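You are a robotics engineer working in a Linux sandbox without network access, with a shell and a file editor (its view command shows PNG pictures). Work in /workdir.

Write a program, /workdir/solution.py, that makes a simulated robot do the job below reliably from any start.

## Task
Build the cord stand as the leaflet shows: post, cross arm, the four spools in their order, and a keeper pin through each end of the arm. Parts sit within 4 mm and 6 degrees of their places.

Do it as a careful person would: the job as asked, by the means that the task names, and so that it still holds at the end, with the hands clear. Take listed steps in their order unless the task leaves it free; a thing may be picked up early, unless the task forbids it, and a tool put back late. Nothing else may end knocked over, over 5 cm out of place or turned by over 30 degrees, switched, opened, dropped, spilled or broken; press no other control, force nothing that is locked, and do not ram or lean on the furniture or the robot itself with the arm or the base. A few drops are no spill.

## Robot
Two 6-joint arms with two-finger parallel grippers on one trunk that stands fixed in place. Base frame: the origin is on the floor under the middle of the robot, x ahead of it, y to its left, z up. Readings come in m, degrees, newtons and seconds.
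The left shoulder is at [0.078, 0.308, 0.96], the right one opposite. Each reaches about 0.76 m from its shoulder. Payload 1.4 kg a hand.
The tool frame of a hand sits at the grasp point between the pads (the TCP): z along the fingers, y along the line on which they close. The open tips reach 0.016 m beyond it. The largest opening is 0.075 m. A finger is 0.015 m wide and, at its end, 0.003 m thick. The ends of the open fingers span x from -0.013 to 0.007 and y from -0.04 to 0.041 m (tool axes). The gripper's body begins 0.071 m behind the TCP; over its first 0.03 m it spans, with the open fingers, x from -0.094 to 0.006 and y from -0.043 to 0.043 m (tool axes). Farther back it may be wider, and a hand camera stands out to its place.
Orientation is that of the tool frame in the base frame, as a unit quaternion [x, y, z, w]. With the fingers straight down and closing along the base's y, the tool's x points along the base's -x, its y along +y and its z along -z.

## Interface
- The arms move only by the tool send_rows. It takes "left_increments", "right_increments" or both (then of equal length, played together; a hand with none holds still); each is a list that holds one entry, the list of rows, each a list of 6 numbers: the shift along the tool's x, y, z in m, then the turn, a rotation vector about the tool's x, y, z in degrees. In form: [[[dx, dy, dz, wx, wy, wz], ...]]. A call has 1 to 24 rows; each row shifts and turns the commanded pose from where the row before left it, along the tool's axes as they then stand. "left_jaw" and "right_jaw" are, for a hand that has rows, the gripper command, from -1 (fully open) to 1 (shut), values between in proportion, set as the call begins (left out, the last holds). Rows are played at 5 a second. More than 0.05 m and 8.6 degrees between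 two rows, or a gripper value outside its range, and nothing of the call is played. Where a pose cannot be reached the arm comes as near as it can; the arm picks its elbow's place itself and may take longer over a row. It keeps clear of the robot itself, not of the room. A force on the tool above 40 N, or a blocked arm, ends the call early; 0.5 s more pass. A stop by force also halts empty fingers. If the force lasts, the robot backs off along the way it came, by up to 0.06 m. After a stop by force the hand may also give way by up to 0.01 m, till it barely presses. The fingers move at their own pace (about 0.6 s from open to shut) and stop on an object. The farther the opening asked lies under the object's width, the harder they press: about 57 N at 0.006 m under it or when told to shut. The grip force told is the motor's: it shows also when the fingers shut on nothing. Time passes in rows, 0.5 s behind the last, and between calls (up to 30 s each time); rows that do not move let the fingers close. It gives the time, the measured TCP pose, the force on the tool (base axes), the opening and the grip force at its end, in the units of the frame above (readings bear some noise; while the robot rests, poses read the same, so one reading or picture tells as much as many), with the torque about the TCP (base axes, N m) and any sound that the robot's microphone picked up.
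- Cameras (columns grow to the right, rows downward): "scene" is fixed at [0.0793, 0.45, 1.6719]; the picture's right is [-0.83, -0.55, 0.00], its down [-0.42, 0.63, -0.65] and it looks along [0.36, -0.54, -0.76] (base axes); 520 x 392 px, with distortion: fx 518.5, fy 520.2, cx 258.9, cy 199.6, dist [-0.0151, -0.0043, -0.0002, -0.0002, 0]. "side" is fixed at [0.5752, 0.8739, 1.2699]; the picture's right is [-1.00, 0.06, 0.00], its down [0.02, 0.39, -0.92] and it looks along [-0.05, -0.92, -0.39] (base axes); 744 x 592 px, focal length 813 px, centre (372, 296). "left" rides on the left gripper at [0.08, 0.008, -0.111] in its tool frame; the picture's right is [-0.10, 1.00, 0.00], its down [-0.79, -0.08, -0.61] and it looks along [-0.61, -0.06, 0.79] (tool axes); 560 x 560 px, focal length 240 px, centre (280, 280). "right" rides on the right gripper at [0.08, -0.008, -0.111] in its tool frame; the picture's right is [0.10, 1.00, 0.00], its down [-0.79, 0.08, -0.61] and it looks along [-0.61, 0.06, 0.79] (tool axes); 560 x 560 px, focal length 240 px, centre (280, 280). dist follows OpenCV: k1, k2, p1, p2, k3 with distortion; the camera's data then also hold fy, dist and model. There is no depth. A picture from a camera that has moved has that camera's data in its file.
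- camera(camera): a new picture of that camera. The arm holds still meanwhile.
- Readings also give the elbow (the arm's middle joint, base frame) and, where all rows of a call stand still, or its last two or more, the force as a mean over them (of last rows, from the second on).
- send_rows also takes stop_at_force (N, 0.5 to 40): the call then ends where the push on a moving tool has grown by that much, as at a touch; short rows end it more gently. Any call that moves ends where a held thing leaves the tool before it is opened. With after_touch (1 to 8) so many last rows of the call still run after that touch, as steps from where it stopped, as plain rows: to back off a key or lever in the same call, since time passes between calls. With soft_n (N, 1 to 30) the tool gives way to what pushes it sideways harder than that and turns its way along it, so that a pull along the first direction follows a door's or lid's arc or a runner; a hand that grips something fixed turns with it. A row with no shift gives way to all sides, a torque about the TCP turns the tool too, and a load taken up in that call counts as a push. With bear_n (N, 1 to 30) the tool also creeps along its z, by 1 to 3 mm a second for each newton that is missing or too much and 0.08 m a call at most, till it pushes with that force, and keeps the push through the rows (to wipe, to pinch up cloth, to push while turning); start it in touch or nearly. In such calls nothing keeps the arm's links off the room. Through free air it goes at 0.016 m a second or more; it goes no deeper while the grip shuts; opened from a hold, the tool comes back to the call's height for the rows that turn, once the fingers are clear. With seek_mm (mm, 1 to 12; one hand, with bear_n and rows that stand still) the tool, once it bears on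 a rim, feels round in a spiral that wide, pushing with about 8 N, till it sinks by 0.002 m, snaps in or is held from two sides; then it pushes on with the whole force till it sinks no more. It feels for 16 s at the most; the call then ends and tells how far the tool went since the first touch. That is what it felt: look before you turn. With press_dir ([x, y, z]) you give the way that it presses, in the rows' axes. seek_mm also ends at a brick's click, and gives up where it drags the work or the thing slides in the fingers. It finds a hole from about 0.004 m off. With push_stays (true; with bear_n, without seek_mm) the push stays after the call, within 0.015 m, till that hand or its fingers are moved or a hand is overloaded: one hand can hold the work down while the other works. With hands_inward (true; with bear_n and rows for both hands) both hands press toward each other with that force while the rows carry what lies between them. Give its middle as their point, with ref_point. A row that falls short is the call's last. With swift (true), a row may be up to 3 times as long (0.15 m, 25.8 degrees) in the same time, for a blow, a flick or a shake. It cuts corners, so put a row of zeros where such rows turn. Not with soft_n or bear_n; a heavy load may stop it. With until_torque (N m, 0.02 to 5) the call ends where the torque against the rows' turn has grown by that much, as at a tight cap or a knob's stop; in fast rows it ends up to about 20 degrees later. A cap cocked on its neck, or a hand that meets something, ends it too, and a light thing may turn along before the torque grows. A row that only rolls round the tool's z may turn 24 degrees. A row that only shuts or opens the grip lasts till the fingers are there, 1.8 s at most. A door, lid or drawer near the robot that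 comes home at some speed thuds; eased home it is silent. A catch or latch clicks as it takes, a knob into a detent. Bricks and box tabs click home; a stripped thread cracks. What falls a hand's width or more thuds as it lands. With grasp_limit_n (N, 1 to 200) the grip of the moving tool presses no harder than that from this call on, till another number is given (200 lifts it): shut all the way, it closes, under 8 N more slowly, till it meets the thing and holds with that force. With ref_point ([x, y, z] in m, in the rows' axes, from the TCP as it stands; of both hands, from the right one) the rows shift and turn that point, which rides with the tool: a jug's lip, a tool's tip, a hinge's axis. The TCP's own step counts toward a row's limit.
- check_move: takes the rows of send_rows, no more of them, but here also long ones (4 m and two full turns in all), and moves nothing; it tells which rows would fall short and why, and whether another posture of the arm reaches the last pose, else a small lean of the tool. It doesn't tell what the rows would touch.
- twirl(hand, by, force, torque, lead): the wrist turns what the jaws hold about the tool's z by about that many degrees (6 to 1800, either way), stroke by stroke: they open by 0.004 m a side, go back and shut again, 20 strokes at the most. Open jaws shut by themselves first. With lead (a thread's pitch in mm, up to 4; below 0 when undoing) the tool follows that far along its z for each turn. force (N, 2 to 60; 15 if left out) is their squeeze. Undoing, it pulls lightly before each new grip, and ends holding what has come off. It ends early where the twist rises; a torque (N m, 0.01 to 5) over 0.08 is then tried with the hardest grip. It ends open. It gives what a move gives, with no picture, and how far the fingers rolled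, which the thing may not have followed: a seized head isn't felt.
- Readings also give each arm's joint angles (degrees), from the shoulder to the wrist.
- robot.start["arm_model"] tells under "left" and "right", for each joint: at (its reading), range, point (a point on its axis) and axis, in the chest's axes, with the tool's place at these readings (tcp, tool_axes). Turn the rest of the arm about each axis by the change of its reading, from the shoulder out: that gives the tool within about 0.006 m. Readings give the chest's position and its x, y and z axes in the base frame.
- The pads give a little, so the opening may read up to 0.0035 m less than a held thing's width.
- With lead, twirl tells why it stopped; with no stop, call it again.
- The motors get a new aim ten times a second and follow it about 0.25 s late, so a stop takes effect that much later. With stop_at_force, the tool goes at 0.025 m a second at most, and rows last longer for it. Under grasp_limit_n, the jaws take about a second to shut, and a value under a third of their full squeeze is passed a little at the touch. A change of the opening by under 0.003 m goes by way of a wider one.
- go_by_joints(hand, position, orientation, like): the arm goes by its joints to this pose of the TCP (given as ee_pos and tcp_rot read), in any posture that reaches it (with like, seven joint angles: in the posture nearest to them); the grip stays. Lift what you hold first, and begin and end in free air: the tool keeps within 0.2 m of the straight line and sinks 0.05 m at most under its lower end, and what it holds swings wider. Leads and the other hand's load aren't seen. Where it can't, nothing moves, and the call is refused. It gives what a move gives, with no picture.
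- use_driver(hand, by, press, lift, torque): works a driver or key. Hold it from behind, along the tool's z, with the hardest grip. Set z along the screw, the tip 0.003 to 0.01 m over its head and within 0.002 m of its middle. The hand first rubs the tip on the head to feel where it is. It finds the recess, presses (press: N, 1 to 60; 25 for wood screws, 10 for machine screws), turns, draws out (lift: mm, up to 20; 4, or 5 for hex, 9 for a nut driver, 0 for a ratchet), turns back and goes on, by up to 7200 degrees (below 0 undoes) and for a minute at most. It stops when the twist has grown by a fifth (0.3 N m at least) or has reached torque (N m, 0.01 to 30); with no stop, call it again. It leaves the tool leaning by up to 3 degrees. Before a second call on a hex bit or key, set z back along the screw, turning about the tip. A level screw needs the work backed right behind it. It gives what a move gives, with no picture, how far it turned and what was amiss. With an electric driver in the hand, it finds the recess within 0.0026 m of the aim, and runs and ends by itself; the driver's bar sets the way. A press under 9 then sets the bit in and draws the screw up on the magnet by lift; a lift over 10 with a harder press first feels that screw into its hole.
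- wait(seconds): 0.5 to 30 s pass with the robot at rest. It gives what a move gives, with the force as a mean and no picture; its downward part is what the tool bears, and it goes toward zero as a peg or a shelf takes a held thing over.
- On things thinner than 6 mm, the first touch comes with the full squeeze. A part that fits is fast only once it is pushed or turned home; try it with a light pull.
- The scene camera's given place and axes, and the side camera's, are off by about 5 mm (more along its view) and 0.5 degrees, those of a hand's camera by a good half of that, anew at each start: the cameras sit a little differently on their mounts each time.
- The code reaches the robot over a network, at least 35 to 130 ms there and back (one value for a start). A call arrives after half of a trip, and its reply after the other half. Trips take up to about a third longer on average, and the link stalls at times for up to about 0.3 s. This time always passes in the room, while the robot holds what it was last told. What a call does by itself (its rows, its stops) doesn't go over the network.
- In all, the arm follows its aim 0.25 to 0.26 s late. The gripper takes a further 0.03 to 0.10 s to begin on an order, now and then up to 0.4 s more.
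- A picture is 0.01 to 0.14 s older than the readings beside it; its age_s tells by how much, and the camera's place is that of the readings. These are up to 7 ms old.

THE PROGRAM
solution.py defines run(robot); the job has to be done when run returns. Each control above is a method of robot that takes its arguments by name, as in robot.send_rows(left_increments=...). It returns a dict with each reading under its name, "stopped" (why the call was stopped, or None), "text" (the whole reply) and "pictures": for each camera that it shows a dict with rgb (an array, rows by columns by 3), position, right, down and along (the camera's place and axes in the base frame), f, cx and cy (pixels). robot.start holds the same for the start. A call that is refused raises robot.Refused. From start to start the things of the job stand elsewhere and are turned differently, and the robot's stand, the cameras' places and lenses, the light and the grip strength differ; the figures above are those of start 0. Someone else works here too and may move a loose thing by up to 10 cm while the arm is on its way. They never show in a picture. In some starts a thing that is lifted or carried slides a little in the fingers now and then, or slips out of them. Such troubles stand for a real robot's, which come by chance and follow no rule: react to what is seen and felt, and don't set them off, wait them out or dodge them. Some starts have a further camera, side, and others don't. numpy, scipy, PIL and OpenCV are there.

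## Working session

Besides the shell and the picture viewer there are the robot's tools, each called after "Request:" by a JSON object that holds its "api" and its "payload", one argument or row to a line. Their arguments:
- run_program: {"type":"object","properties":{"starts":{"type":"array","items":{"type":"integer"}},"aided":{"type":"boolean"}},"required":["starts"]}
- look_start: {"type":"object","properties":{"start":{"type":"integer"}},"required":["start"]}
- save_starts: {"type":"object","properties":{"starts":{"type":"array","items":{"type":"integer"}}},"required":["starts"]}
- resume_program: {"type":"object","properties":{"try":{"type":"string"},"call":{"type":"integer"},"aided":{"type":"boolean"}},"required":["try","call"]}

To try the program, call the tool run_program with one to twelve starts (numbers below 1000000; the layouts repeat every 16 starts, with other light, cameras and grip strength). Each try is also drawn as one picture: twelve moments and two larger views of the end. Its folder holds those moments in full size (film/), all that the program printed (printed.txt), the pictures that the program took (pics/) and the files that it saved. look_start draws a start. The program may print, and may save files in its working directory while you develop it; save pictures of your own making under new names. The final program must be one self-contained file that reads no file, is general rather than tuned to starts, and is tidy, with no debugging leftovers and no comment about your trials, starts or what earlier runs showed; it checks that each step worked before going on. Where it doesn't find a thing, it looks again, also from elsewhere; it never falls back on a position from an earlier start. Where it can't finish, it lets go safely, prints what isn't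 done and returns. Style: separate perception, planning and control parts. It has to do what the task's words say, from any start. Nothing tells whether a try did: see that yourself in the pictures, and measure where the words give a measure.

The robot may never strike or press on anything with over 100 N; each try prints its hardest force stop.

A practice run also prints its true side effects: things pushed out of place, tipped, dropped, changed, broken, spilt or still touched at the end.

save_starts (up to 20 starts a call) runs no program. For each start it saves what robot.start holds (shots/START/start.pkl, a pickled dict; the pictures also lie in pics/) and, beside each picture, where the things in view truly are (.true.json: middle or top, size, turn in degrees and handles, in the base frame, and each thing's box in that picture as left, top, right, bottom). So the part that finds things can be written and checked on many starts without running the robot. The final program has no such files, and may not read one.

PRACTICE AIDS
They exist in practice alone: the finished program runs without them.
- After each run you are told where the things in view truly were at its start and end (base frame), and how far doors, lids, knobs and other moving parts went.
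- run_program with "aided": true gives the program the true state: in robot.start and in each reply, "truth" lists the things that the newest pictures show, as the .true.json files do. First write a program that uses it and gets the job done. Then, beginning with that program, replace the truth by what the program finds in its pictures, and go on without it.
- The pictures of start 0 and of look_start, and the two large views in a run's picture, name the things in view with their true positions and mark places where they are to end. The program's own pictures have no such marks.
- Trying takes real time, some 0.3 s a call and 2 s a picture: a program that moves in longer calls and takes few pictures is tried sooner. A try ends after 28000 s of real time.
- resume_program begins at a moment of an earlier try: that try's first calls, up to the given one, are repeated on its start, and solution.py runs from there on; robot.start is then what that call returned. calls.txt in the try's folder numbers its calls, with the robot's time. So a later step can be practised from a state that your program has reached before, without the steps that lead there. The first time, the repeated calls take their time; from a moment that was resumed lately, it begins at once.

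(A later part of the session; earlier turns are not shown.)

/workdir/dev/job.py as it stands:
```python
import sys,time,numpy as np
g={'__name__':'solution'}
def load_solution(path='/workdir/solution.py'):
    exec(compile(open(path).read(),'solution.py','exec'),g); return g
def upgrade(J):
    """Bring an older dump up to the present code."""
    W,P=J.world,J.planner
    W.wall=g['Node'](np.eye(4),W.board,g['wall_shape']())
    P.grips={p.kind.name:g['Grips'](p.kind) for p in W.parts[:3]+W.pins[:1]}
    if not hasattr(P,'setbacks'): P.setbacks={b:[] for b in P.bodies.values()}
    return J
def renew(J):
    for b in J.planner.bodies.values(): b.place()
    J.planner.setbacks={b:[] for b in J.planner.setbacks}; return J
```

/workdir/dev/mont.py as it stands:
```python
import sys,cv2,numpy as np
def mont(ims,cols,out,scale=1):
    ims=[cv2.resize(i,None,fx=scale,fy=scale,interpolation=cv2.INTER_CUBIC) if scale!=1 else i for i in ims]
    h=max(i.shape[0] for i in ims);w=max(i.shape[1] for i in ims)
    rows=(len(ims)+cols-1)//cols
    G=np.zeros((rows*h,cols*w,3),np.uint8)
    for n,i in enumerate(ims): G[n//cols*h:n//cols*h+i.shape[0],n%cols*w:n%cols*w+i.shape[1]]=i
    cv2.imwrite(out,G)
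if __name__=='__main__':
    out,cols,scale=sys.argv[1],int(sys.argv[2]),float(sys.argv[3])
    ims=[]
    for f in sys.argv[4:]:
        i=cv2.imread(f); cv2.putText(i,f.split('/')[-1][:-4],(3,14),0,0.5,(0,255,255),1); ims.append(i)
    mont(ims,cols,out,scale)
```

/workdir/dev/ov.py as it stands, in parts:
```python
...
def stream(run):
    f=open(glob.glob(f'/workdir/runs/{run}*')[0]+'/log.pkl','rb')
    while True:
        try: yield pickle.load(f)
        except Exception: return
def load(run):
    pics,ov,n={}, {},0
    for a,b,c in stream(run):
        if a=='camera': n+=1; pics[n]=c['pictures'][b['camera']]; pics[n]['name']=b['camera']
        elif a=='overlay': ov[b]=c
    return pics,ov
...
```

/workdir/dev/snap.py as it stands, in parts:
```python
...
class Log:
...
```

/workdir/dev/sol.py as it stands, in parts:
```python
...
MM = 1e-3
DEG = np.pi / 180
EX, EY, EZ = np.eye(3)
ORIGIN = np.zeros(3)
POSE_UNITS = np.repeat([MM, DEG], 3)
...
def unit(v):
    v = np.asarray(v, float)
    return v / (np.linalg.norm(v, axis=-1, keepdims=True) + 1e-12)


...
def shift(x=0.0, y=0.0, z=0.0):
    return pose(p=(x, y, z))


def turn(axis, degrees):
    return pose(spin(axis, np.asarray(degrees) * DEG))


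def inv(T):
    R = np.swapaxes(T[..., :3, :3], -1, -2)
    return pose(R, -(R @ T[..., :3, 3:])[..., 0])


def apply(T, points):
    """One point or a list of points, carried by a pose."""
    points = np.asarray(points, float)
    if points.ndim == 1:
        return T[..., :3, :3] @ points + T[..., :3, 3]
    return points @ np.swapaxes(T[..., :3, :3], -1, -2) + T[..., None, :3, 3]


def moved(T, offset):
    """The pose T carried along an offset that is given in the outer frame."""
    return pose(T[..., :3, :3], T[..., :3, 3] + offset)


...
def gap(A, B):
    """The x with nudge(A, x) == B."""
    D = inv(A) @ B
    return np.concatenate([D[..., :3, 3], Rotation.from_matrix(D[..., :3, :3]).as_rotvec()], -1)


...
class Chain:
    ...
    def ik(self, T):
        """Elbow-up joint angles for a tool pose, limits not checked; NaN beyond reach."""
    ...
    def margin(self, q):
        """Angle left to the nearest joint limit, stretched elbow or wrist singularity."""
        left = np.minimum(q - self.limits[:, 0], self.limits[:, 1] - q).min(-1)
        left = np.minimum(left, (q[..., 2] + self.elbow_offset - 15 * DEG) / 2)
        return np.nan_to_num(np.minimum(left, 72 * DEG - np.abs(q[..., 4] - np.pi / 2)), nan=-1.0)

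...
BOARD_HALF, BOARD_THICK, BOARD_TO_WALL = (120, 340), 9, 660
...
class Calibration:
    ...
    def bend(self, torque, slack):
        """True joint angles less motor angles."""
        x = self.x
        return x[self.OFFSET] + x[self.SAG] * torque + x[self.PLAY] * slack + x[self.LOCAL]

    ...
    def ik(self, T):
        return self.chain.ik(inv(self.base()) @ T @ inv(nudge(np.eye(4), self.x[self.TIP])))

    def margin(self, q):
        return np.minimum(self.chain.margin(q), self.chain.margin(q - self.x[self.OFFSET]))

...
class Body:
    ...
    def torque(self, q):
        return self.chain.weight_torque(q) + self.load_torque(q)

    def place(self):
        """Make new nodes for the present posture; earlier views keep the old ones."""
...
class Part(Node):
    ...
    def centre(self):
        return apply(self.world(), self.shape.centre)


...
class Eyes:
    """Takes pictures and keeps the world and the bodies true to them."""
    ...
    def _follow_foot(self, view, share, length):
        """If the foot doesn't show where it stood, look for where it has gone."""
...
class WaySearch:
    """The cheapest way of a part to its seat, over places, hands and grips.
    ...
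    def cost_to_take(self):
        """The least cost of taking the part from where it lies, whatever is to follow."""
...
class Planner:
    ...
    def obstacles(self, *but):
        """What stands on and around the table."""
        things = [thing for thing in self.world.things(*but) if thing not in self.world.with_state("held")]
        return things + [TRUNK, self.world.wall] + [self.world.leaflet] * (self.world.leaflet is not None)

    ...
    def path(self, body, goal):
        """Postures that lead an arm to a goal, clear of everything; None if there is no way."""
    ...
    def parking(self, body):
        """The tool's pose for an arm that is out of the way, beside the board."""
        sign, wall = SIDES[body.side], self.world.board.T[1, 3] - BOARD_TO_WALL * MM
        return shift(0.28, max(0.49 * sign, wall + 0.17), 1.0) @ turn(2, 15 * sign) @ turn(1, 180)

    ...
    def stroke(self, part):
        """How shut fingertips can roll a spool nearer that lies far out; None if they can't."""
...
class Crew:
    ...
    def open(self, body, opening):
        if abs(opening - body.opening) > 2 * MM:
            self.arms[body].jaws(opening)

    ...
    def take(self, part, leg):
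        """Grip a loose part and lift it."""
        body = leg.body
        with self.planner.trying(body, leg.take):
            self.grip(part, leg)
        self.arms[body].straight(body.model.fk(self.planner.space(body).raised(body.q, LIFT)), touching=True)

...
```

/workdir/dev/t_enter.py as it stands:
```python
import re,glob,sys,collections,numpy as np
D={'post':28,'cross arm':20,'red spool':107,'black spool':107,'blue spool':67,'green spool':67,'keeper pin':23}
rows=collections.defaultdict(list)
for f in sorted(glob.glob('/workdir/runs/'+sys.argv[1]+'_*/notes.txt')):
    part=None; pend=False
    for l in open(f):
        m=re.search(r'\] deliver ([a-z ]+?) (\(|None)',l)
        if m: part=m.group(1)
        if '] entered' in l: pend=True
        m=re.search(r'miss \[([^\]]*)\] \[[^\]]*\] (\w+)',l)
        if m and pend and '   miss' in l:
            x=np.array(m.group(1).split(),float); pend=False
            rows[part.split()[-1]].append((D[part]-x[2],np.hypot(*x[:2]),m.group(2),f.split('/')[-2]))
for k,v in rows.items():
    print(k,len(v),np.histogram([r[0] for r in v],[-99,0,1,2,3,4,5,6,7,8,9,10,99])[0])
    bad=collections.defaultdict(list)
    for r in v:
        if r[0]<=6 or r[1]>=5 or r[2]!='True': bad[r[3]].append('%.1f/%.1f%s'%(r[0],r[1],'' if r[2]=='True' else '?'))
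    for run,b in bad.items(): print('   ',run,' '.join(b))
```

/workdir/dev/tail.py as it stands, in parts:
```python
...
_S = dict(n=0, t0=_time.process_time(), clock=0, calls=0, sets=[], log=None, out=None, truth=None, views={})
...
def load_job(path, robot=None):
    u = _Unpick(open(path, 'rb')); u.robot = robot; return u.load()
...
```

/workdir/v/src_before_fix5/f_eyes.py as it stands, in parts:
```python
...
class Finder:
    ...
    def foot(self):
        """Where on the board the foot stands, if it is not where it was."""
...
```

View /workdir/v/ov.png

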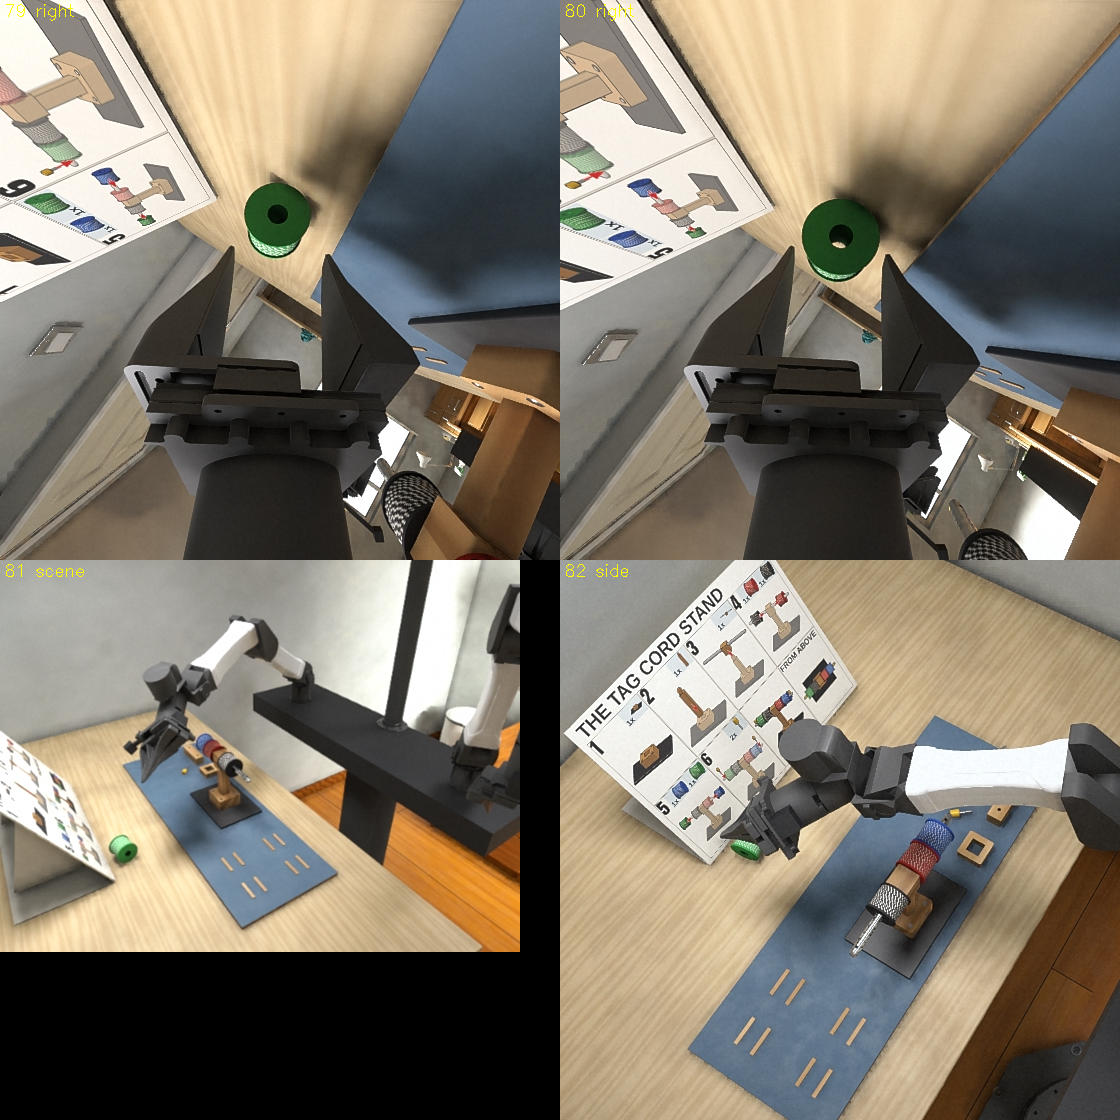

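```bash
cd /workdir && ls runs/025_start144/*.pkl && cat > /tmp/t2.py <<'E'
import sys; sys.path.insert(0,'/workdir/dev')
import job, ov, time
g=job.load_solution(); globals().update({k:v for k,v in g.items() if k[0]!='_'})
g['_S']['out']=open('/dev/null','w')
import glob
J=job.renew(load_job(sorted(glob.glob('runs/025_start144/job_*_t.pkl'))[0]))
W,P=J.world,J.planner
snaps=[(b,c) for a,b,c in ov.stream('025_start144') if a=='snap' and c['part']==5]
T=[c for b,c in snaps if b==80][0]['parts'][5][1]
p=W.spools[3]
for b in P.bodies.values():
    b.held=None; b.q=b.model.ik(P.parking(b)); b.motors=b.q-b.model.bend(b.torque(b.q),b.slack); b.place()
p.parent=None; p.state='loose'; p.T=T
print('centre',p.centre(),'axis',T[:3,2],'board',apply(inv(W.board.T),p.centre())/MM,BOARD_HALF)
seat=P.seats[5]
way=unit(np.cross(T[:3,2],EZ)); way*=-np.sign(way[0])
for d in (0,10,20,30,40):
    p.T=moved(T,way*d*MM); t=time.time()
    leg=P.way(p,seat); s=P.stroke(p)
    G=inv(leg.source)@leg.take.tool
    print(d,leg.body.side,leg.final,round(leg.cost,2),'short',np.round(apply(inv(G),ORIGIN)/MM,1),'margin',round(leg.body.model.margin(leg.body.model.ik(leg.take.tool))/DEG,1),'stroke',s and s.body.side,round(time.time()-t,1))
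E
python /tmp/t2.py 2>&1 | tail; grep -l "" runs/01[6-9]_start64/printed.txt | xargs tail -n 2 | cut -c1-200
```

```text
runs/025_start144/job_146_t.pkl
runs/025_start144/job_258_t.pkl
runs/025_start144/job_262_t.pkl
runs/025_start144/log.pkl
centre [ 0.7 -0.1  0.8] axis [0.1 1.  0. ] board [169.6   7.6  14.5] (120, 340)
0 right False 7.88 short [0. 0. 9.] margin 3.1 stroke right 3.0
10 right False 7.22 short [0. 0. 9.] margin 7.6 stroke None 1.2
20 right True 4.25 short [-0. -0.  9.] margin 5.7 stroke None 0.8
30 right False 17.31 short [-0.  -0.  15.5] margin 5.5 stroke None 1.4
40 right False 10.79 short [-0.  -0.  15.5] margin 5.8 stroke None 1.4
==> runs/016_start64/printed.txt <==
Giving up: the green spool can't be reached.
Not in place: green spool, right keeper pin, left keeper pin.

==> runs/017_start64/printed.txt <==
Giving up: the green spool can't be reached.
Not in place: green spool, right keeper pin, left keeper pin.

==> runs/018_start64/printed.txt <==
Giving up: the green spool could not be brought to its place.
Not in place: green spool, right keeper pin, left keeper pin.

==> runs/019_start64/printed.txt <==
The cord stand is built.
```

```bash
cd /workdir && cat >> /tmp/t2.py <<'E'
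print('--- by grip, by stage')
p.T=T
G=P.grips['spool']
shorts=np.array([apply(inv(x),ORIGIN)[2]/MM for x in G.T]).round(1)
for stage,keep in (('now',None),('arm only',2),('post only',1),('bare',0)):
    if keep is not None:
        for q in W.parts[keep:5]: q.state='lost'
    obs=P.obstacles(p); out=[]
    for key in sorted(set(zip(G.width.round(4),shorts))):
        S=WaySearch(P,p,seat,obs,obs)
        S.costs[0][:,~((G.width.round(4)==key[0])&(shorts==key[1]))]=np.inf
        out.append((round(key[0]/MM),float(key[1]),round(float(S.cost_to_take()),1)))
    print(stage,out)
E
sed -i 's/for d in (0,10,20,30,40):/for d in ():/' /tmp/t2.py; python /tmp/t2.py 2>&1 | tail -5; grep -h "ease" runs/02*_start{80,112,128,144}/notes.txt 2>/dev/null| cut -c1-100
```

```text
--- by grip, by stage
now [(40, -4.0, inf), (40, 14.0, inf), (40, 24.0, inf), (44, 2.0, inf), (44, 9.0, 4.8), (44, 15.5, 7.5)]
arm only [(40, -4.0, inf), (40, 14.0, inf), (40, 24.0, inf), (44, 2.0, inf), (44, 9.0, 4.8), (44, 15.5, 7.1)]
post only [(40, -4.0, inf), (40, 14.0, inf), (40, 24.0, inf), (44, 2.0, inf), (44, 9.0, 4.8), (44, 15.5, 7.0)]
bare [(40, -4.0, inf), (40, 14.0, inf), (40, 24.0, inf), (44, 2.0, inf), (44, 9.0, 4.8), (44, 15.5, 7.0)]
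[ 18   38s p08]    ease green spool [6.6 6.4 6.4 4.8 6.6 6.6]
[ 67  135s p26]    ease green spool [6.9 6.8 6.8 4.8 6.2]
[100  194s p38]    ease green spool [7.  6.9 6.9 4.8]
[ 19   42s p09]    ease green spool [4.7 4.6 4.6 3.8 5.3 5.3]
[ 58  133s p23]    ease green spool [6.6 6.5 6.5 4.8 6.2]
[ 94  202s p35]    ease green spool [4.1 4.1 4.1 4.1]
[131  282s p47]    ease green spool [4.1 4.1 4.1]
[176  373s p59]    ease green spool [6.8 6.4]
[ 18   38s p08]    ease green spool [6.4 6.2 6.2 4.8 6.5 6.5]
[ 51  125s p20]    ease green spool [6.7 6.6 6.6 4.8 6.1]
[ 85  188s p32]    ease green spool [7.  7.  7.  4.9]
[ 18   38s p08]    ease green spool [5.1 5.1 5.1 4.1 5.  5. ]
[ 55  119s p20]    ease green spool [6.2 6.1 6.1 4.7 6.1]
[101  198s p34]    ease green spool [4.1 4.1 4.1 4.1]
[140  280s p46]    ease green spool [6.8 6.3 6.3]
[196  392s p64]    ease green spool [4.1 4.1]
```

Request:
{"api": "run_program", "payload": {
  "starts": [133,148,149,150,151,152,153,154,155,156,157,158]
}}

```text
start 133: the program ran to its end; ended at 733 s after 364 calls; force stops 0; side effects: none; picture: runs/026_start133/film.png
truly, at the start (base frame, m): stand post middle [0.4, -0.275, 0.811], turned -90.0 degrees; cross arm middle [0.615, -0.153, 0.764], turned -49.0 degrees; black cord spool middle [0.607, 0.156, 0.768], turned -142.0 degrees; red cord spool middle [0.371, 0.019, 0.773], turned -158.0 degrees; green cord spool middle [0.319, -0.053, 0.764], turned -1.0 degrees; blue cord spool middle [0.365, 0.229, 0.768], turned 119.0 degrees; keeper pin middle [0.415, -0.239, 0.756], turned 112.0 degrees; keeper pin middle [0.341, -0.381, 0.759], turned -29.0 degrees; stand foot middle [0.435, -0.125, 0.767], turned -90.0 degrees; blue work board middle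 [0.475, -0.125, 0.756], turned -90.0 degrees
truly, at the end (base frame, m): stand post middle [0.435, -0.125, 0.819], turned -90.0 degrees; cross arm middle [0.435, -0.125, 0.881], turned -89.0 degrees; black cord spool middle [0.435, -0.088, 0.887], turned 91.0 degrees; red cord spool middle [0.435, -0.162, 0.887], turned -89.0 degrees; green cord spool middle [0.434, -0.047, 0.887], turned 91.0 degrees; blue cord spool middle [0.436, -0.202, 0.887], turned 91.0 degrees; keeper pin middle [0.434, -0.013, 0.891], turned 84.0 degrees; keeper pin middle [0.436, -0.235, 0.891], turned -10.0 degrees
The cord stand is built.

start 148: the program ran to its end; ended at 738 s after 377 calls; force stops 0; side effects: none; picture: runs/026_start148/film.png
truly, at the start (base frame, m): stand post middle [0.35, -0.125, 0.811], turned -90.0 degrees; cross arm middle [0.555, -0.085, 0.766], turned 57.0 degrees; black cord spool middle [0.283, 0.312, 0.768], turned 161.0 degrees; red cord spool middle [0.517, 0.071, 0.773], turned 83.0 degrees; green cord spool middle [0.257, 0.236, 0.764], turned 117.0 degrees; blue cord spool middle [0.368, 0.17, 0.773], turned -162.0 degrees; keeper pin middle [0.438, -0.083, 0.755], turned -76.0 degrees; keeper pin middle [0.253, -0.266, 0.759], turned -71.0 degrees; stand foot middle [0.385, 0.025, 0.767], turned -90.0 degrees; blue work board middle [0.425, 0.025, 0.756], turned -90.0 degrees
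truly, at the end (base frame, m): stand post middle [0.385, 0.025, 0.819], turned -90.0 degrees; cross arm middle [0.386, 0.025, 0.881], turned 90.0 degrees; black cord spool middle [0.386, 0.062, 0.887], turned 90.0 degrees; red cord spool middle [0.386, -0.012, 0.887], turned 90.0 degrees; green cord spool middle [0.386, 0.102, 0.887], turned 90.0 degrees; blue cord spool middle [0.386, -0.052, 0.887], turned 90.0 degrees; keeper pin middle [0.385, 0.136, 0.891], turned -161.0 degrees; keeper pin middle [0.386, -0.085, 0.891], turned -75.0 degrees
truly, parts that move: brown mailer right front ear turns from 90 (shut) to 0 (open) degrees: -0 at the start, -0 to -0 on the way, -0 at the end; brown mailer front wall turns from 90 (shut) to 0 (open) degrees: 0 at the start, 0 to 0 on the way, 0 at the end; brown mailer left front ear turns from 90 (shut) to 0 (open) degrees: -0 at the start, -0 to -0 on the way, -0 at the end
The cord stand is built.

start 149: the program ran to its end; ended at 727 s after 358 calls; force stops 0; side effects: none; picture: runs/026_start149/film.png
truly, at the start (base frame, m): stand post middle [0.4, -0.275, 0.811], turned -90.0 degrees; cross arm middle [0.615, -0.153, 0.764], turned -49.0 degrees; black cord spool middle [0.607, 0.156, 0.768], turned -142.0 degrees; red cord spool middle [0.371, 0.019, 0.773], turned -158.0 degrees; green cord spool middle [0.319, -0.053, 0.764], turned -1.0 degrees; blue cord spool middle [0.365, 0.229, 0.768], turned 119.0 degrees; keeper pin middle [0.415, -0.239, 0.756], turned 112.0 degrees; keeper pin middle [0.341, -0.381, 0.759], turned -29.0 degrees; stand foot middle [0.435, -0.125, 0.767], turned -90.0 degrees; blue work board middle [0.475, -0.125, 0.756], turned -90.0 degrees
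truly, at the end (base frame, m): stand post middle [0.435, -0.125, 0.819], turned -90.0 degrees; cross arm middle [0.435, -0.125, 0.881], turned -90.0 degrees; black cord spool middle [0.435, -0.088, 0.887], turned 90.0 degrees; red cord spool middle [0.435, -0.162, 0.887], turned -90.0 degrees; green cord spool middle [0.435, -0.048, 0.887], turned 90.0 degrees; blue cord spool middle [0.436, -0.202, 0.887], turned 90.0 degrees; keeper pin middle [0.435, -0.014, 0.891], turned 158.0 degrees; keeper pin middle [0.436, -0.236, 0.891], turned -41.0 degrees
Trying again (green spool): the green spool has slid in the fingers.
The cord stand is built.

start 150: the program ran to its end; ended at 772 s after 377 calls; force stops 0; side effects: none; picture: runs/026_start150/film.png
truly, at the start (base frame, m): stand post middle [0.35, -0.175, 0.811], turned -90.0 degrees; cross arm middle [0.564, -0.26, 0.765], turned -136.0 degrees; black cord spool middle [0.558, 0.098, 0.768], turned -6.0 degrees; red cord spool middle [0.259, 0.012, 0.764], turned 146.0 degrees; green cord spool middle [0.322, 0.169, 0.773], turned -66.0 degrees; blue cord spool middle [0.641, 0.184, 0.764], turned -60.0 degrees; keeper pin middle [0.389, -0.209, 0.755], turned 136.0 degrees; keeper pin middle [0.315, -0.279, 0.755], turned -141.0 degrees; stand foot middle [0.385, -0.025, 0.767], turned -90.0 degrees; blue work board middle [0.425, -0.025, 0.756], turned -90.0 degrees
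truly, at the end (base frame, m): stand post middle [0.385, -0.025, 0.819], turned -90.0 degrees; cross arm middle [0.385, -0.025, 0.881], turned -90.0 degrees; black cord spool middle [0.386, 0.012, 0.887], turned -90.0 degrees; red cord spool middle [0.385, -0.062, 0.887], turned 90.0 degrees; green cord spool middle [0.386, 0.053, 0.887], turned -90.0 degrees; blue cord spool middle [0.385, -0.102, 0.887], turned -90.0 degrees; keeper pin middle [0.386, 0.086, 0.891], turned -1.0 degrees; keeper pin middle [0.384, -0.135, 0.891], turned -159.0 degrees
Trying again (cross arm): the cross arm lies otherwise than planned.
Trying again (red spool): stopped in row 17 (right hand): the held thing left the tool; the commanded pose is now the measured one.
The cord stand is built.

start 151: the program ran to its end; ended at 638 s after 322 calls; force stops 0; side effects: none; picture: runs/026_start151/film.png
truly, at the start (base frame, m): stand post middle [0.45, -0.125, 0.811], turned -90.0 degrees; cross arm middle [0.662, -0.11, 0.764], turned -99.0 degrees; black cord spool middle [0.456, 0.467, 0.765], turned -143.0 degrees; red cord spool middle [0.498, 0.27, 0.773], turned 38.0 degrees; green cord spool middle [0.363, 0.132, 0.764], turned 131.0 degrees; blue cord spool middle [0.487, 0.189, 0.773], turned 58.0 degrees; keeper pin middle [0.542, -0.231, 0.755], turned -168.0 degrees; keeper pin middle [0.454, -0.287, 0.755], turned 60.0 degrees
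truly, at the end (base frame, m): stand post middle [0.485, 0.025, 0.819], turned -90.0 degrees; cross arm middle [0.485, 0.025, 0.881], turned -90.0 degrees; black cord spool middle [0.485, 0.062, 0.887], turned 90.0 degrees; red cord spool middle [0.485, -0.012, 0.887], turned -90.0 degrees; green cord spool middle [0.485, 0.102, 0.887], turned 90.0 degrees; blue cord spool middle [0.486, -0.052, 0.887], turned -90.0 degrees; keeper pin middle [0.486, -0.086, 0.891], turned 169.0 degrees; keeper pin middle [0.484, 0.136, 0.891], turned 109.0 degrees
The cord stand is built.

start 152: the program ran to its end; ended at 695 s after 334 calls; force stops 0; side effects: none; picture: runs/026_start152/film.png
truly, at the start (base frame, m): stand post middle [0.35, -0.125, 0.811], turned -90.0 degrees; cross arm middle [0.612, -0.085, 0.759], turned 94.0 degrees; black cord spool middle [0.38, 0.155, 0.773], turned -102.0 degrees; red cord spool middle [0.542, 0.403, 0.764], turned -116.0 degrees; green cord spool middle [0.327, 0.233, 0.773], turned -117.0 degrees; blue cord spool middle [0.599, 0.11, 0.764], turned -38.0 degrees; keeper pin middle [0.404, -0.215, 0.756], turned -164.0 degrees; keeper pin middle [0.263, -0.272, 0.759], turned -76.0 degrees; stand foot middle [0.385, 0.025, 0.767], turned -90.0 degrees; blue work board middle [0.425, 0.025, 0.756], turned -90.0 degrees
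truly, at the end (base frame, m): stand post middle [0.385, 0.025, 0.819], turned -90.0 degrees; cross arm middle [0.386, 0.025, 0.881], turned 90.0 degrees; black cord spool middle [0.386, 0.062, 0.887], turned 90.0 degrees; red cord spool middle [0.385, -0.012, 0.887], turned 90.0 degrees; green cord spool middle [0.386, 0.103, 0.887], turned 90.0 degrees; blue cord spool middle [0.385, -0.052, 0.887], turned -90.0 degrees; keeper pin middle [0.387, 0.136, 0.891], turned 17.0 degrees; keeper pin middle [0.385, -0.086, 0.891], turned -95.0 degrees
The cord stand is built.

start 153: the program ran to its end; ended at 648 s after 331 calls; force stops 0; side effects: none; picture: runs/026_start153/film.png
truly, at the start (base frame, m): stand post middle [0.35, -0.075, 0.811], turned -90.0 degrees; cross arm middle [0.486, -0.221, 0.768], turned -116.0 degrees; black cord spool middle [0.354, 0.456, 0.76], turned -69.0 degrees; red cord spool middle [0.506, 0.387, 0.773], turned -23.0 degrees; green cord spool middle [0.401, 0.256, 0.774], turned 114.0 degrees; blue cord spool middle [0.583, 0.213, 0.764], turned -147.0 degrees; keeper pin middle [0.35, -0.15, 0.769], turned -90.0 degrees; keeper pin middle [0.3, -0.187, 0.759], turned 101.0 degrees; stand foot middle [0.385, 0.075, 0.767], turned -90.0 degrees; blue work board middle [0.425, 0.075, 0.756], turned -90.0 degrees
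truly, at the end (base frame, m): stand post middle [0.385, 0.075, 0.819], turned -90.0 degrees; cross arm middle [0.385, 0.075, 0.881], turned -91.0 degrees; black cord spool middle [0.385, 0.112, 0.887], turned 89.0 degrees; red cord spool middle [0.384, 0.038, 0.887], turned -91.0 degrees; green cord spool middle [0.386, 0.154, 0.887], turned 89.0 degrees; blue cord spool middle [0.384, -0.002, 0.887], turned 89.0 degrees; keeper pin middle [0.387, 0.186, 0.891], turned -110.0 degrees; keeper pin middle [0.384, -0.035, 0.891], turned 97.0 degrees
The cord stand is built.

start 154: the program ran to its end; ended at 948 s after 413 calls; force stops 0; side effects: none; picture: runs/026_start154/film.png
truly, at the start (base frame, m): stand post middle [0.45, -0.075, 0.811], turned -90.0 degrees; cross arm middle [0.621, -0.049, 0.768], turned 111.0 degrees; black cord spool middle [0.367, 0.053, 0.764], turned 113.0 degrees; red cord spool middle [0.612, 0.297, 0.773], turned 110.0 degrees; green cord spool middle [0.544, 0.406, 0.771], turned -80.0 degrees; blue cord spool middle [0.687, 0.197, 0.76], turned -109.0 degrees; keeper pin middle [0.468, -0.109, 0.755], turned 107.0 degrees; keeper pin middle [0.577, -0.233, 0.755], turned 125.0 degrees; stand foot middle [0.485, 0.075, 0.767], turned -90.0 degrees; blue work board middle [0.525, 0.075, 0.756], turned -90.0 degrees
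truly, at the end (base frame, m): stand post middle [0.485, 0.075, 0.819], turned -90.0 degrees; cross arm middle [0.485, 0.075, 0.881], turned 90.0 degrees; black cord spool middle [0.485, 0.112, 0.887], turned 90.0 degrees; red cord spool middle [0.485, 0.038, 0.887], turned -90.0 degrees; green cord spool middle [0.485, 0.153, 0.887], turned 90.0 degrees; blue cord spool middle [0.485, -0.002, 0.887], turned 90.0 degrees; keeper pin middle [0.486, 0.187, 0.891], turned 23.0 degrees; keeper pin middle [0.485, -0.035, 0.891], turned 21.0 degrees
truly, parts that move: brown mailer right front ear turns from 90 (shut) to 0 (open) degrees: -0 at the start, -0 to -0 on the way, -0 at the end; brown mailer front wall turns from 90 (shut) to 0 (open) degrees: 0 at the start, 0 to 0 on the way, 0 at the end
The cord stand is built.

start 155: the program ran to its end; ended at 695 s after 363 calls; force stops 0; side effects: none; picture: runs/026_start155/film.png
truly, at the start (base frame, m): stand post middle [0.45, -0.225, 0.811], turned -90.0 degrees; cross arm middle [0.667, -0.256, 0.764], turned -47.0 degrees; black cord spool middle [0.594, 0.101, 0.773], turned -22.0 degrees; red cord spool middle [0.355, 0.042, 0.764], turned -137.0 degrees; green cord spool middle [0.36, 0.13, 0.764], turned 68.0 degrees; blue cord spool middle [0.497, 0.239, 0.773], turned -95.0 degrees; keeper pin middle [0.38, -0.212, 0.759], turned -161.0 degrees; keeper pin middle [0.357, -0.374, 0.759], turned 125.0 degrees; stand foot middle [0.485, -0.075, 0.767], turned -90.0 degrees; blue work board middle [0.525, -0.075, 0.756], turned -90.0 degrees
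truly, at the end (base frame, m): stand post middle [0.485, -0.075, 0.819], turned -90.0 degrees; cross arm middle [0.485, -0.075, 0.881], turned -90.0 degrees; black cord spool middle [0.486, -0.038, 0.887], turned -90.0 degrees; red cord spool middle [0.485, -0.112, 0.887], turned -90.0 degrees; green cord spool middle [0.486, 0.002, 0.887], turned 90.0 degrees; blue cord spool middle [0.485, -0.152, 0.887], turned -90.0 degrees; keeper pin middle [0.486, 0.036, 0.891], turned -156.0 degrees; keeper pin middle [0.485, -0.185, 0.891], turned -95.0 degrees
The cord stand is built.

start 156: the program ran to its end; ended at 626 s after 314 calls; force stops 0; side effects: none; picture: runs/026_start156/film.png
truly, at the start (base frame, m): stand post middle [0.35, -0.075, 0.811], turned -90.0 degrees; cross arm middle [0.56, -0.007, 0.764], turned -102.0 degrees; black cord spool middle [0.265, 0.228, 0.764], turned -162.0 degrees; red cord spool middle [0.347, 0.27, 0.773], turned -28.0 degrees; green cord spool middle [0.455, 0.411, 0.773], turned 176.0 degrees; blue cord spool middle [0.425, 0.257, 0.773], turned 36.0 degrees; keeper pin middle [0.364, -0.123, 0.755], turned -151.0 degrees; keeper pin middle [0.3, -0.214, 0.759], turned -175.0 degrees; stand foot middle [0.385, 0.075, 0.767], turned -90.0 degrees; blue work board middle [0.425, 0.075, 0.756], turned -90.0 degrees
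truly, at the end (base frame, m): stand post middle [0.385, 0.075, 0.819], turned -90.0 degrees; cross arm middle [0.385, 0.075, 0.881], turned -90.0 degrees; black cord spool middle [0.385, 0.112, 0.887], turned 90.0 degrees; red cord spool middle [0.384, 0.038, 0.887], turned -90.0 degrees; green cord spool middle [0.386, 0.152, 0.887], turned 90.0 degrees; blue cord spool middle [0.384, -0.002, 0.887], turned -90.0 degrees; keeper pin middle [0.386, 0.186, 0.891], turned 118.0 degrees; keeper pin middle [0.384, -0.036, 0.891], turned -177.0 degrees
Trying again (cross arm): a part has been moved.
The cord stand is built.

start 157: the program ran to its end; ended at 832 s after 408 calls; force stops 0; side effects: none; picture: runs/026_start157/film.png
truly, at the start (base frame, m): stand post middle [0.4, -0.175, 0.811], turned -90.0 degrees; cross arm middle [0.633, -0.14, 0.759], turned -132.0 degrees; black cord spool middle [0.486, 0.341, 0.765], turned -29.0 degrees; red cord spool middle [0.26, 0.306, 0.765], turned -84.0 degrees; green cord spool middle [0.532, 0.37, 0.764], turned 20.0 degrees; blue cord spool middle [0.438, 0.156, 0.773], turned -157.0 degrees; keeper pin middle [0.469, -0.179, 0.755], turned -44.0 degrees; keeper pin middle [0.371, -0.268, 0.755], turned 0.0 degrees; stand foot middle [0.435, -0.025, 0.767], turned -90.0 degrees; blue work board middle [0.475, -0.025, 0.756], turned -90.0 degrees
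truly, at the end (base frame, m): stand post middle [0.435, -0.025, 0.819], turned -90.0 degrees; cross arm middle [0.435, -0.025, 0.881], turned -90.0 degrees; black cord spool middle [0.436, 0.012, 0.887], turned -90.0 degrees; red cord spool middle [0.435, -0.062, 0.887], turned 90.0 degrees; green cord spool middle [0.436, 0.052, 0.887], turned -90.0 degrees; blue cord spool middle [0.435, -0.102, 0.887], turned 90.0 degrees; keeper pin middle [0.435, -0.135, 0.891], turned -171.0 degrees; keeper pin middle [0.436, 0.086, 0.891], turned -4.0 degrees
Trying again (red spool): stopped in row 10 (left hand): the held thing left the tool; the commanded pose is now the measured one.
Trying again (blue spool): stopped in row 11 (left hand): the held thing left the tool; the commanded pose is now the measured one.
The cord stand is built.

start 158: the program ran to its end; ended at 712 s after 357 calls; force stops 0; side effects: none; picture: runs/026_start158/film.png
truly, at the start (base frame, m): stand post middle [0.35, -0.125, 0.811], turned -90.0 degrees; cross arm middle [0.571, -0.067, 0.759], turned 122.0 degrees; black cord spool middle [0.255, 0.18, 0.764], turned 165.0 degrees; red cord spool middle [0.332, 0.346, 0.773], turned 146.0 degrees; green cord spool middle [0.387, 0.48, 0.765], turned 9.0 degrees; blue cord spool middle [0.593, 0.129, 0.764], turned 174.0 degrees; keeper pin middle [0.342, -0.088, 0.756], turned -92.0 degrees; keeper pin middle [0.329, -0.18, 0.756], turned 165.0 degrees; stand foot middle [0.385, 0.025, 0.767], turned -90.0 degrees; blue work board middle [0.425, 0.025, 0.756], turned -90.0 degrees
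truly, at the end (base frame, m): stand post middle [0.385, 0.025, 0.819], turned -90.0 degrees; cross arm middle [0.386, 0.025, 0.881], turned 90.0 degrees; black cord spool middle [0.386, 0.062, 0.887], turned 90.0 degrees; red cord spool middle [0.385, -0.012, 0.887], turned 90.0 degrees; green cord spool middle [0.386, 0.103, 0.887], turned -90.0 degrees; blue cord spool middle [0.385, -0.052, 0.887], turned 90.0 degrees; keeper pin middle [0.385, -0.085, 0.891], turned 169.0 degrees; keeper pin middle [0.386, 0.136, 0.891], turned 13.0 degrees
The cord stand is built.
```

```bash
cd /workdir; grep -E "  slid \[.*\] *$|REFUSED|FOOT|watcher False|doesn't show" runs/026_*/notes.txt | grep -v "\] slid" | cut -c1-170 | head -20; for r in 150 157; do grep -E -B5 -A4 "TROUBLE stopped" runs/026_start$r/notes.txt | grep -vE "text|reach [0-9]" | cut -c1-130; done; python dev/t_enter.py '026' | tail -12
```

```text
[111  236s p37] fetch red spool right True 0.0 width 44.0 0.0 0.0
[122  256s p39]    jaws right 43.4
[123  259s p39] deliver red spool ('right', True, np.float64(0.0))
[124  263s p39] TROUBLE stopped in row 17 (right hand): the held thing left the tool; the commanded pose is now the measured one
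[126  265s p39]    jaws right 0.0
[127  265s p40] look scene True 0.97 1243 [0. 0. 0. 0. 0. 0.]
[128  265s p41] look side True 0.95 1394 [0. 0. 0. 0. 0. 0.]
[128  265s p41] find red spool  True [  68.5 -162.3   24.8]
[114  230s p38] fetch red spool left True 0.08 width 44.0 0.0 0.0
[119  244s p39] look left True 0.95 488 [-0.9 -0.8  0.6  0.2 -0.2  0.1]
[121  247s p40] look left True 0.97 427 [ 0.  -1.   0.3  0.3  0.1  0.1]
[123  251s p40]    jaws left 43.9
[124  254s p40] TROUBLE stopped in row 10 (left hand): the held thing left the tool; the commanded pose is now the measured one
[126  256s p40]    jaws left 0.0
[128  259s p41] look scene True 0.96 930 [0. 0. 0. 0. 0. 0.]
[129  259s p42] look side True 0.97 1241 [0. 0. 0. 0. 0. 0.]
[129  259s p42] find red spool  True [-179.3  314.4   16.1]
--
[221  441s p71]       measure green spool loose 0.96 68 [-0.2  2.8 -2.8 -3.5  0.7 -0. ]
[224  446s p72] look left True 0.89 1784 [ 0.3 -0.1  0.2 -0.   0.1 -0. ]
[227  451s p72]    jaws left 43.2
[228  454s p72] deliver blue spool ('left', True, np.float64(0.0))
[229  457s p72] TROUBLE stopped in row 11 (left hand): the held thing left the tool; the commanded pose is now the measured one
[231  459s p72]    jaws left 0.0
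[232  459s p73] look scene True 0.97 1004 [0. 0. 0. 0. 0. 0.]
[233  459s p74] look side True 0.97 1622 [0. 0. 0. 0. 0. 0.]
[233  459s p74] find blue spool  True [ 18.  144.3  24.1]
post 12 [0 0 0 0 0 0 0 0 0 3 5 4]
arm 12 [ 0  0  0  0  0  0  0  0  0  1  1 10]
spool 53 [ 0  0  1  0  0  1  3  0  2 19 15 12]
    026_start149 5.2/7.2 4.6/3.3 5.1/2.7 5.1/2.2
    026_start155 1.3/7.0
pin 25 [ 0  0  1  0  0  0  0  0  1  2 12  9]
    026_start133 1.0/1.6
```

```bash
cd /workdir && sed -n '/fetch green/,/RESULT green/p' runs/026_start149/notes.txt | grep -vE "look (left|right) True" | cut -c1-175 | head -60
```

```text
[214  457s p73] fetch green spool right True 0.08 width 44.0 0.0 0.0
[221  471s p75]    jaws right 42.3
[222  474s p75] deliver green spool ('right', True, np.float64(0.0))
[224  482s p75]    watch cost 2.6
[225  488s p75] watcher True True
[227  488s p77]       measure green spool held 0.82 607 [ -4.    0.1  -5.8  -0.1 -16.6   0. ]
[227  488s p77]    miss [  2.1 -10.9  95.9] [  0.6 -16.   -0.1] True 0.82 base [ 0.1 -0.1  0.5 -0.  -0.2  0.6]
[227  488s p77] TROUBLE the green spool has slid in the fingers
[228  490s p77]    jaws right 42.0
[228  490s p77] deliver green spool ('right', True, np.float64(0.0))
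[230  500s p77]    watch from 0.26 -0.6 5.99
[230  500s p77]    watch from 0.33 -0.6 3.83
[230  500s p77]    watch cost 7.03
[231  510s p77] watcher True True
[233  510s p79]    miss [-5.2  0.9 88.2] [ 0.6 -0.9 -0. ] True 0.81 base [-0.1  0.1 -0.1 -0.1  0.7  0. ]
[237  517s p79]       reach 4 calls, miss [ 0.4 -0.5  1. ] [-0.3 -0.2 -0.2]
[239  517s p81]    miss [-0.3 -0.9 70. ] [ 0.3  0.5 -0. ] True 0.79 base [ 0.1  0.2 -0.1 -0.1  0.3  0.1]
[240  520s p81] entered [ 1.6 61.4] [ 0.2  1.8 -0.8]
[242  520s p83]    miss [ 6.4  3.4 61.8] [ 0.6  0.6 -1.9] True 0.83 base [ 0.9 -0.3  0.4  0.1 -1.6 -0.8]
[245  522s p85]    miss [ 4.2  3.2 72.5] [ 0.8 -0.2 -1.1] True 0.77 base [ 0.5 -0.1  0.2  0.  -0.8 -0.8]
[246  524s p85]       reach 1 calls, miss [-0.2  2.2  0.8] [-0.1  0.2 -0.2]
[248  524s p87]    miss [-1.9 -0.1 73.2] [ 0.2 -0.7  0.3] True 0.81 base [-0.5 -0.1  0.   0.  -0.4 -1. ]
[251  526s p89]    miss [-0.5  0.9 70.2] [ 0.2 -0.2  0.1] True 0.84 base [-1.1 -0.2  0.   0.  -0.2 -1. ]
[252  529s p89] entered [ 0.6 62.1] [-0.9  0.4 -0.9]
[254  529s p91]    miss [ 2.4  2.3 62.4] [ 0.1 -0.3 -1. ] True 0.83 base [-0.1 -0.5  0.3  0.1 -1.2 -1.5]
[257  532s p93]    miss [ 3.8  3.5 71.3] [ 0.   0.1 -0.7] True 0.81 base [ 0.2 -0.2  0.2  0.  -1.1 -1.1]
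[260  534s p95]    miss [-1.4  0.3 69.9] [-0.1 -0.4  0. ] True 0.86 base [-0.3 -0.   0.   0.  -0.6 -1.3]
[261  536s p95] entered [ 0.  61.6] [-0.4 -0.2 -1.4]
[263  536s p97]    miss [ 2.2  1.5 61.9] [ 0.5 -0.4 -0.8] True 0.85 base [ 0.7 -0.4  0.3  0.1 -1.5 -1.6]
[264  539s p97] entered [ 1.6 61. ] [-0.6  0.5 -0.8]
[266  539s p99]    miss [ 1.1  1.9 61.9] [ 0.3 -1.7 -0.2] True 0.88 base [ 0.4 -0.6  0.4  0.1 -1.6 -1.8]
[269  541s p101]    miss [ 1.1  1.8 70.8] [ 0.1 -1.7  0.4] True 0.84 base [ 0.1 -0.2  0.2  0.  -0.9 -1.5]
[273  545s p103]    miss [-0.8  0.1 70.4] [ 0.1 -0.3  0.3] True 0.84 base [-0.5 -0.1  0.   0.  -0.5 -1.6]
[274  548s p103] entered [ 0.9 58.5] [ 0.5  0.9 -0.4]
[276  548s p105]    miss [-2.   1.7 59.6] [ 0.3 -1.2 -0.1] True 0.83 base [-1.5 -0.6  0.   0.1  0.1 -2.1]
[277  551s p105] slid [ 4.  38.3] [ 0.4  0.  -0.1]
[278  553s p105] slid [ 3.5 17. ] [-0.4  0.1 -1.1]
[279  555s p105] slid [2.6 1.7] [-0.1  0.1 -0.4]
[280  557s p105] pushed [ 2.3 -0.3] [0.  0.1 0.4]
[283  559s p107]    miss [ 1.9 -0.4  0.3] [-0.1  0.3 -0.2] True 0.83 base [-0.8 -0.5  0.3 -0.2 -0.4  0.1]
[287  564s p109]    in seat 0.83 11 [ 1.3  0.2  0.2 -0.   0.4  0. ]
[288  569s p109] RESULT green spool [ 1.3  0.2  0.2 -0.   0.4  0. ]
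```

```bash
cd /workdir && cat > /tmp/t3.py <<'E'
import sys; sys.path.insert(0,'/workdir/dev')
from snap import *
import sol
sol._S['out']=open('/dev/null','w') if hasattr(sol,'_S') else None
L=Log('026_start150')
d=[d for d in L.snaps if d['parts'][0][0]=='held'][0]
for dx,dy,a in ((30,-20,5),(-25,60,-10),(10,-70,8)):
    W,V,p=L.load(d); true=W.foot.T.copy()
    W.foot.T=true@shift(dx*MM,dy*MM)@turn(2,a)
    E=Eyes.__new__(Eyes); E.world=W
    E._follow_foot(V[-1],0.1,500); print((dx,dy,a),gap(true,W.foot.T)/POSE_UNITS)
E
python /tmp/t3.py 2>&1 | tail -6
cat > /tmp/t4.py <<'E'
import sys; sys.path.insert(0,'/workdir/dev')
import ov,glob,cv2,numpy as np
from mont import mont
ims={}
for r in sorted(glob.glob('/workdir/runs/02[2-6]_start*'),reverse=True):
    k=int(r.split('start')[1])%16
    if k in ims: continue
    a,b,c=next(ov.stream(r.split('/')[-1]))
    if 'side' not in c['pictures']: continue
    im=cv2.imdecode(c['pictures']['side']['rgb'],1)[...,::-1]
    w=(im.min(2)>205).astype(np.uint8); w=cv2.morphologyEx(w,cv2.MORPH_CLOSE,np.ones((15,15)))
    n,l,s,cen=cv2.connectedComponentsWithStats(w[:,:420]); x,y,ww,hh,_=s[1+s[1:,4].argmax()]
    t=cv2.resize(im[y:y+hh,x:x+ww],(330,300),interpolation=cv2.INTER_CUBIC); cv2.putText(t,str(k),(4,20),0,.7,(0,0,255),2); ims[k]=t
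print(sorted(ims)); mont([ims[k] for k in sorted(ims)],4,'/workdir/v/leaflets.png')
E
python /tmp/t4.py
```

```text
Traceback (most recent call last):
  File "/tmp/t3.py", line 4, in <module>
    sol._S['out']=open('/dev/null','w') if hasattr(sol,'_S') else None
    ^^^^^^
AttributeError: module 'sol' has no attribute '_S'
[0, 1, 2, 3, 4, 5, 6, 7, 8, 9, 10, 11, 12, 13, 14, 15]
```

View /workdir/v/leaflets.png

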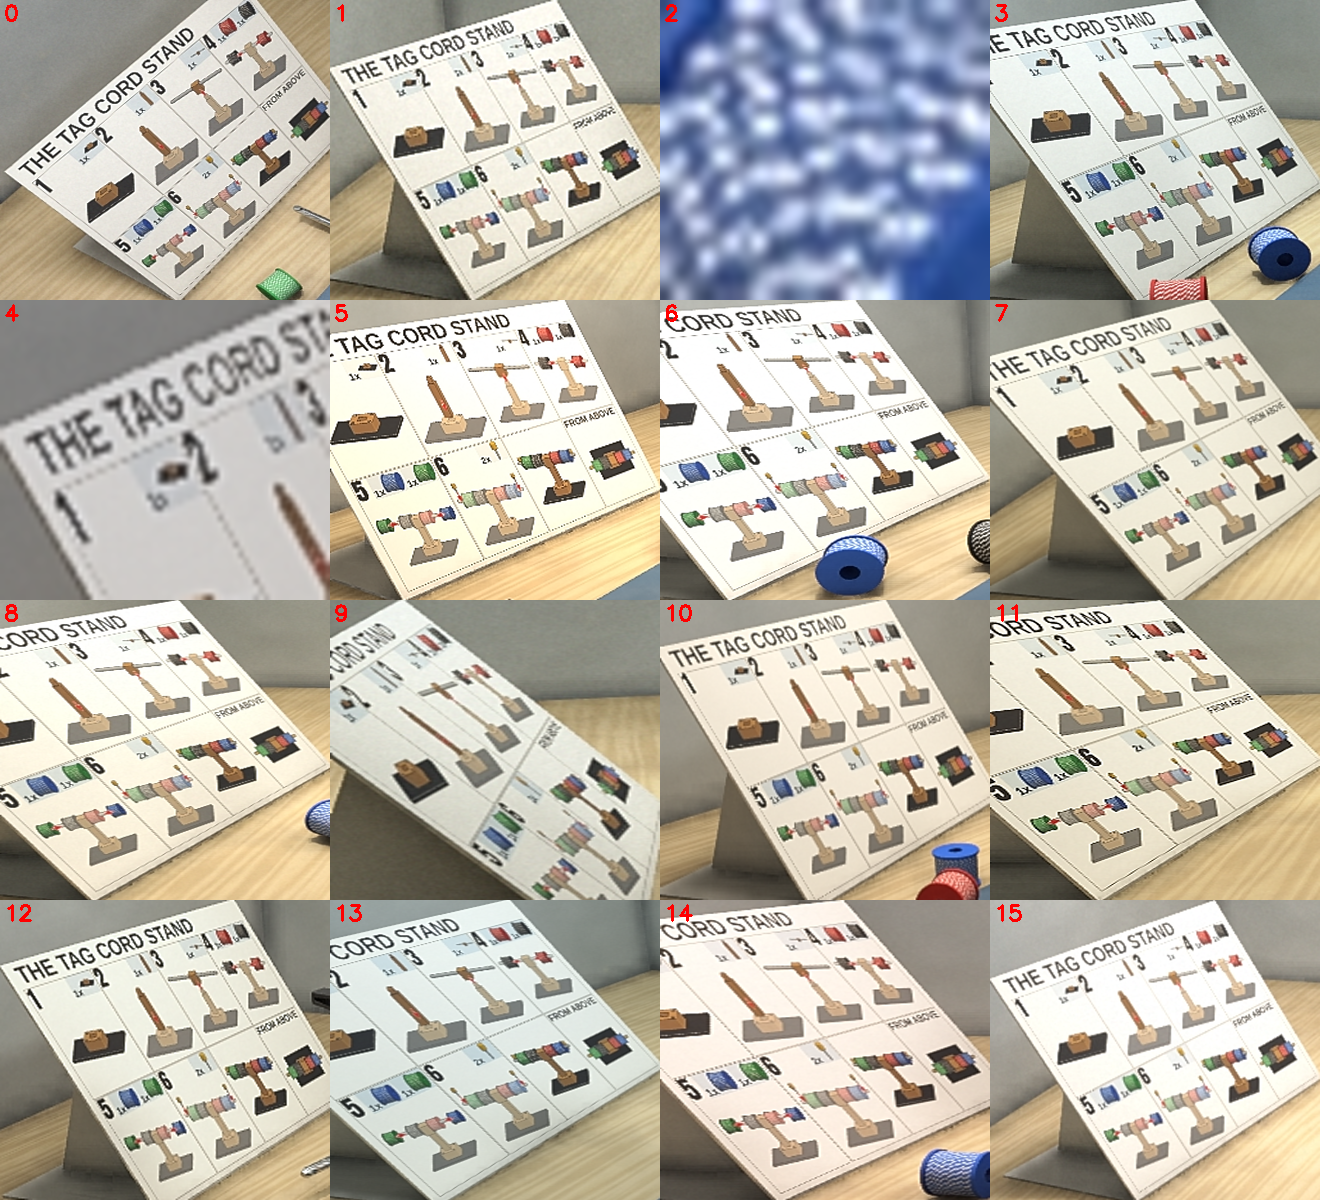

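```bash
cd /workdir && sed -i '/^sol._S/d' /tmp/t3.py && python /tmp/t3.py 2>&1 | tail -6
```

```text
(30, -20, 5) [ 0.02 -0.05  0.    0.    0.   -0.04]
(-25, 60, -10) [ 0.02 -0.05 -0.   -0.   -0.   -0.04]
(10, -70, 8) [ 0.01 -0.05  0.01  0.    0.   -0.04]
```

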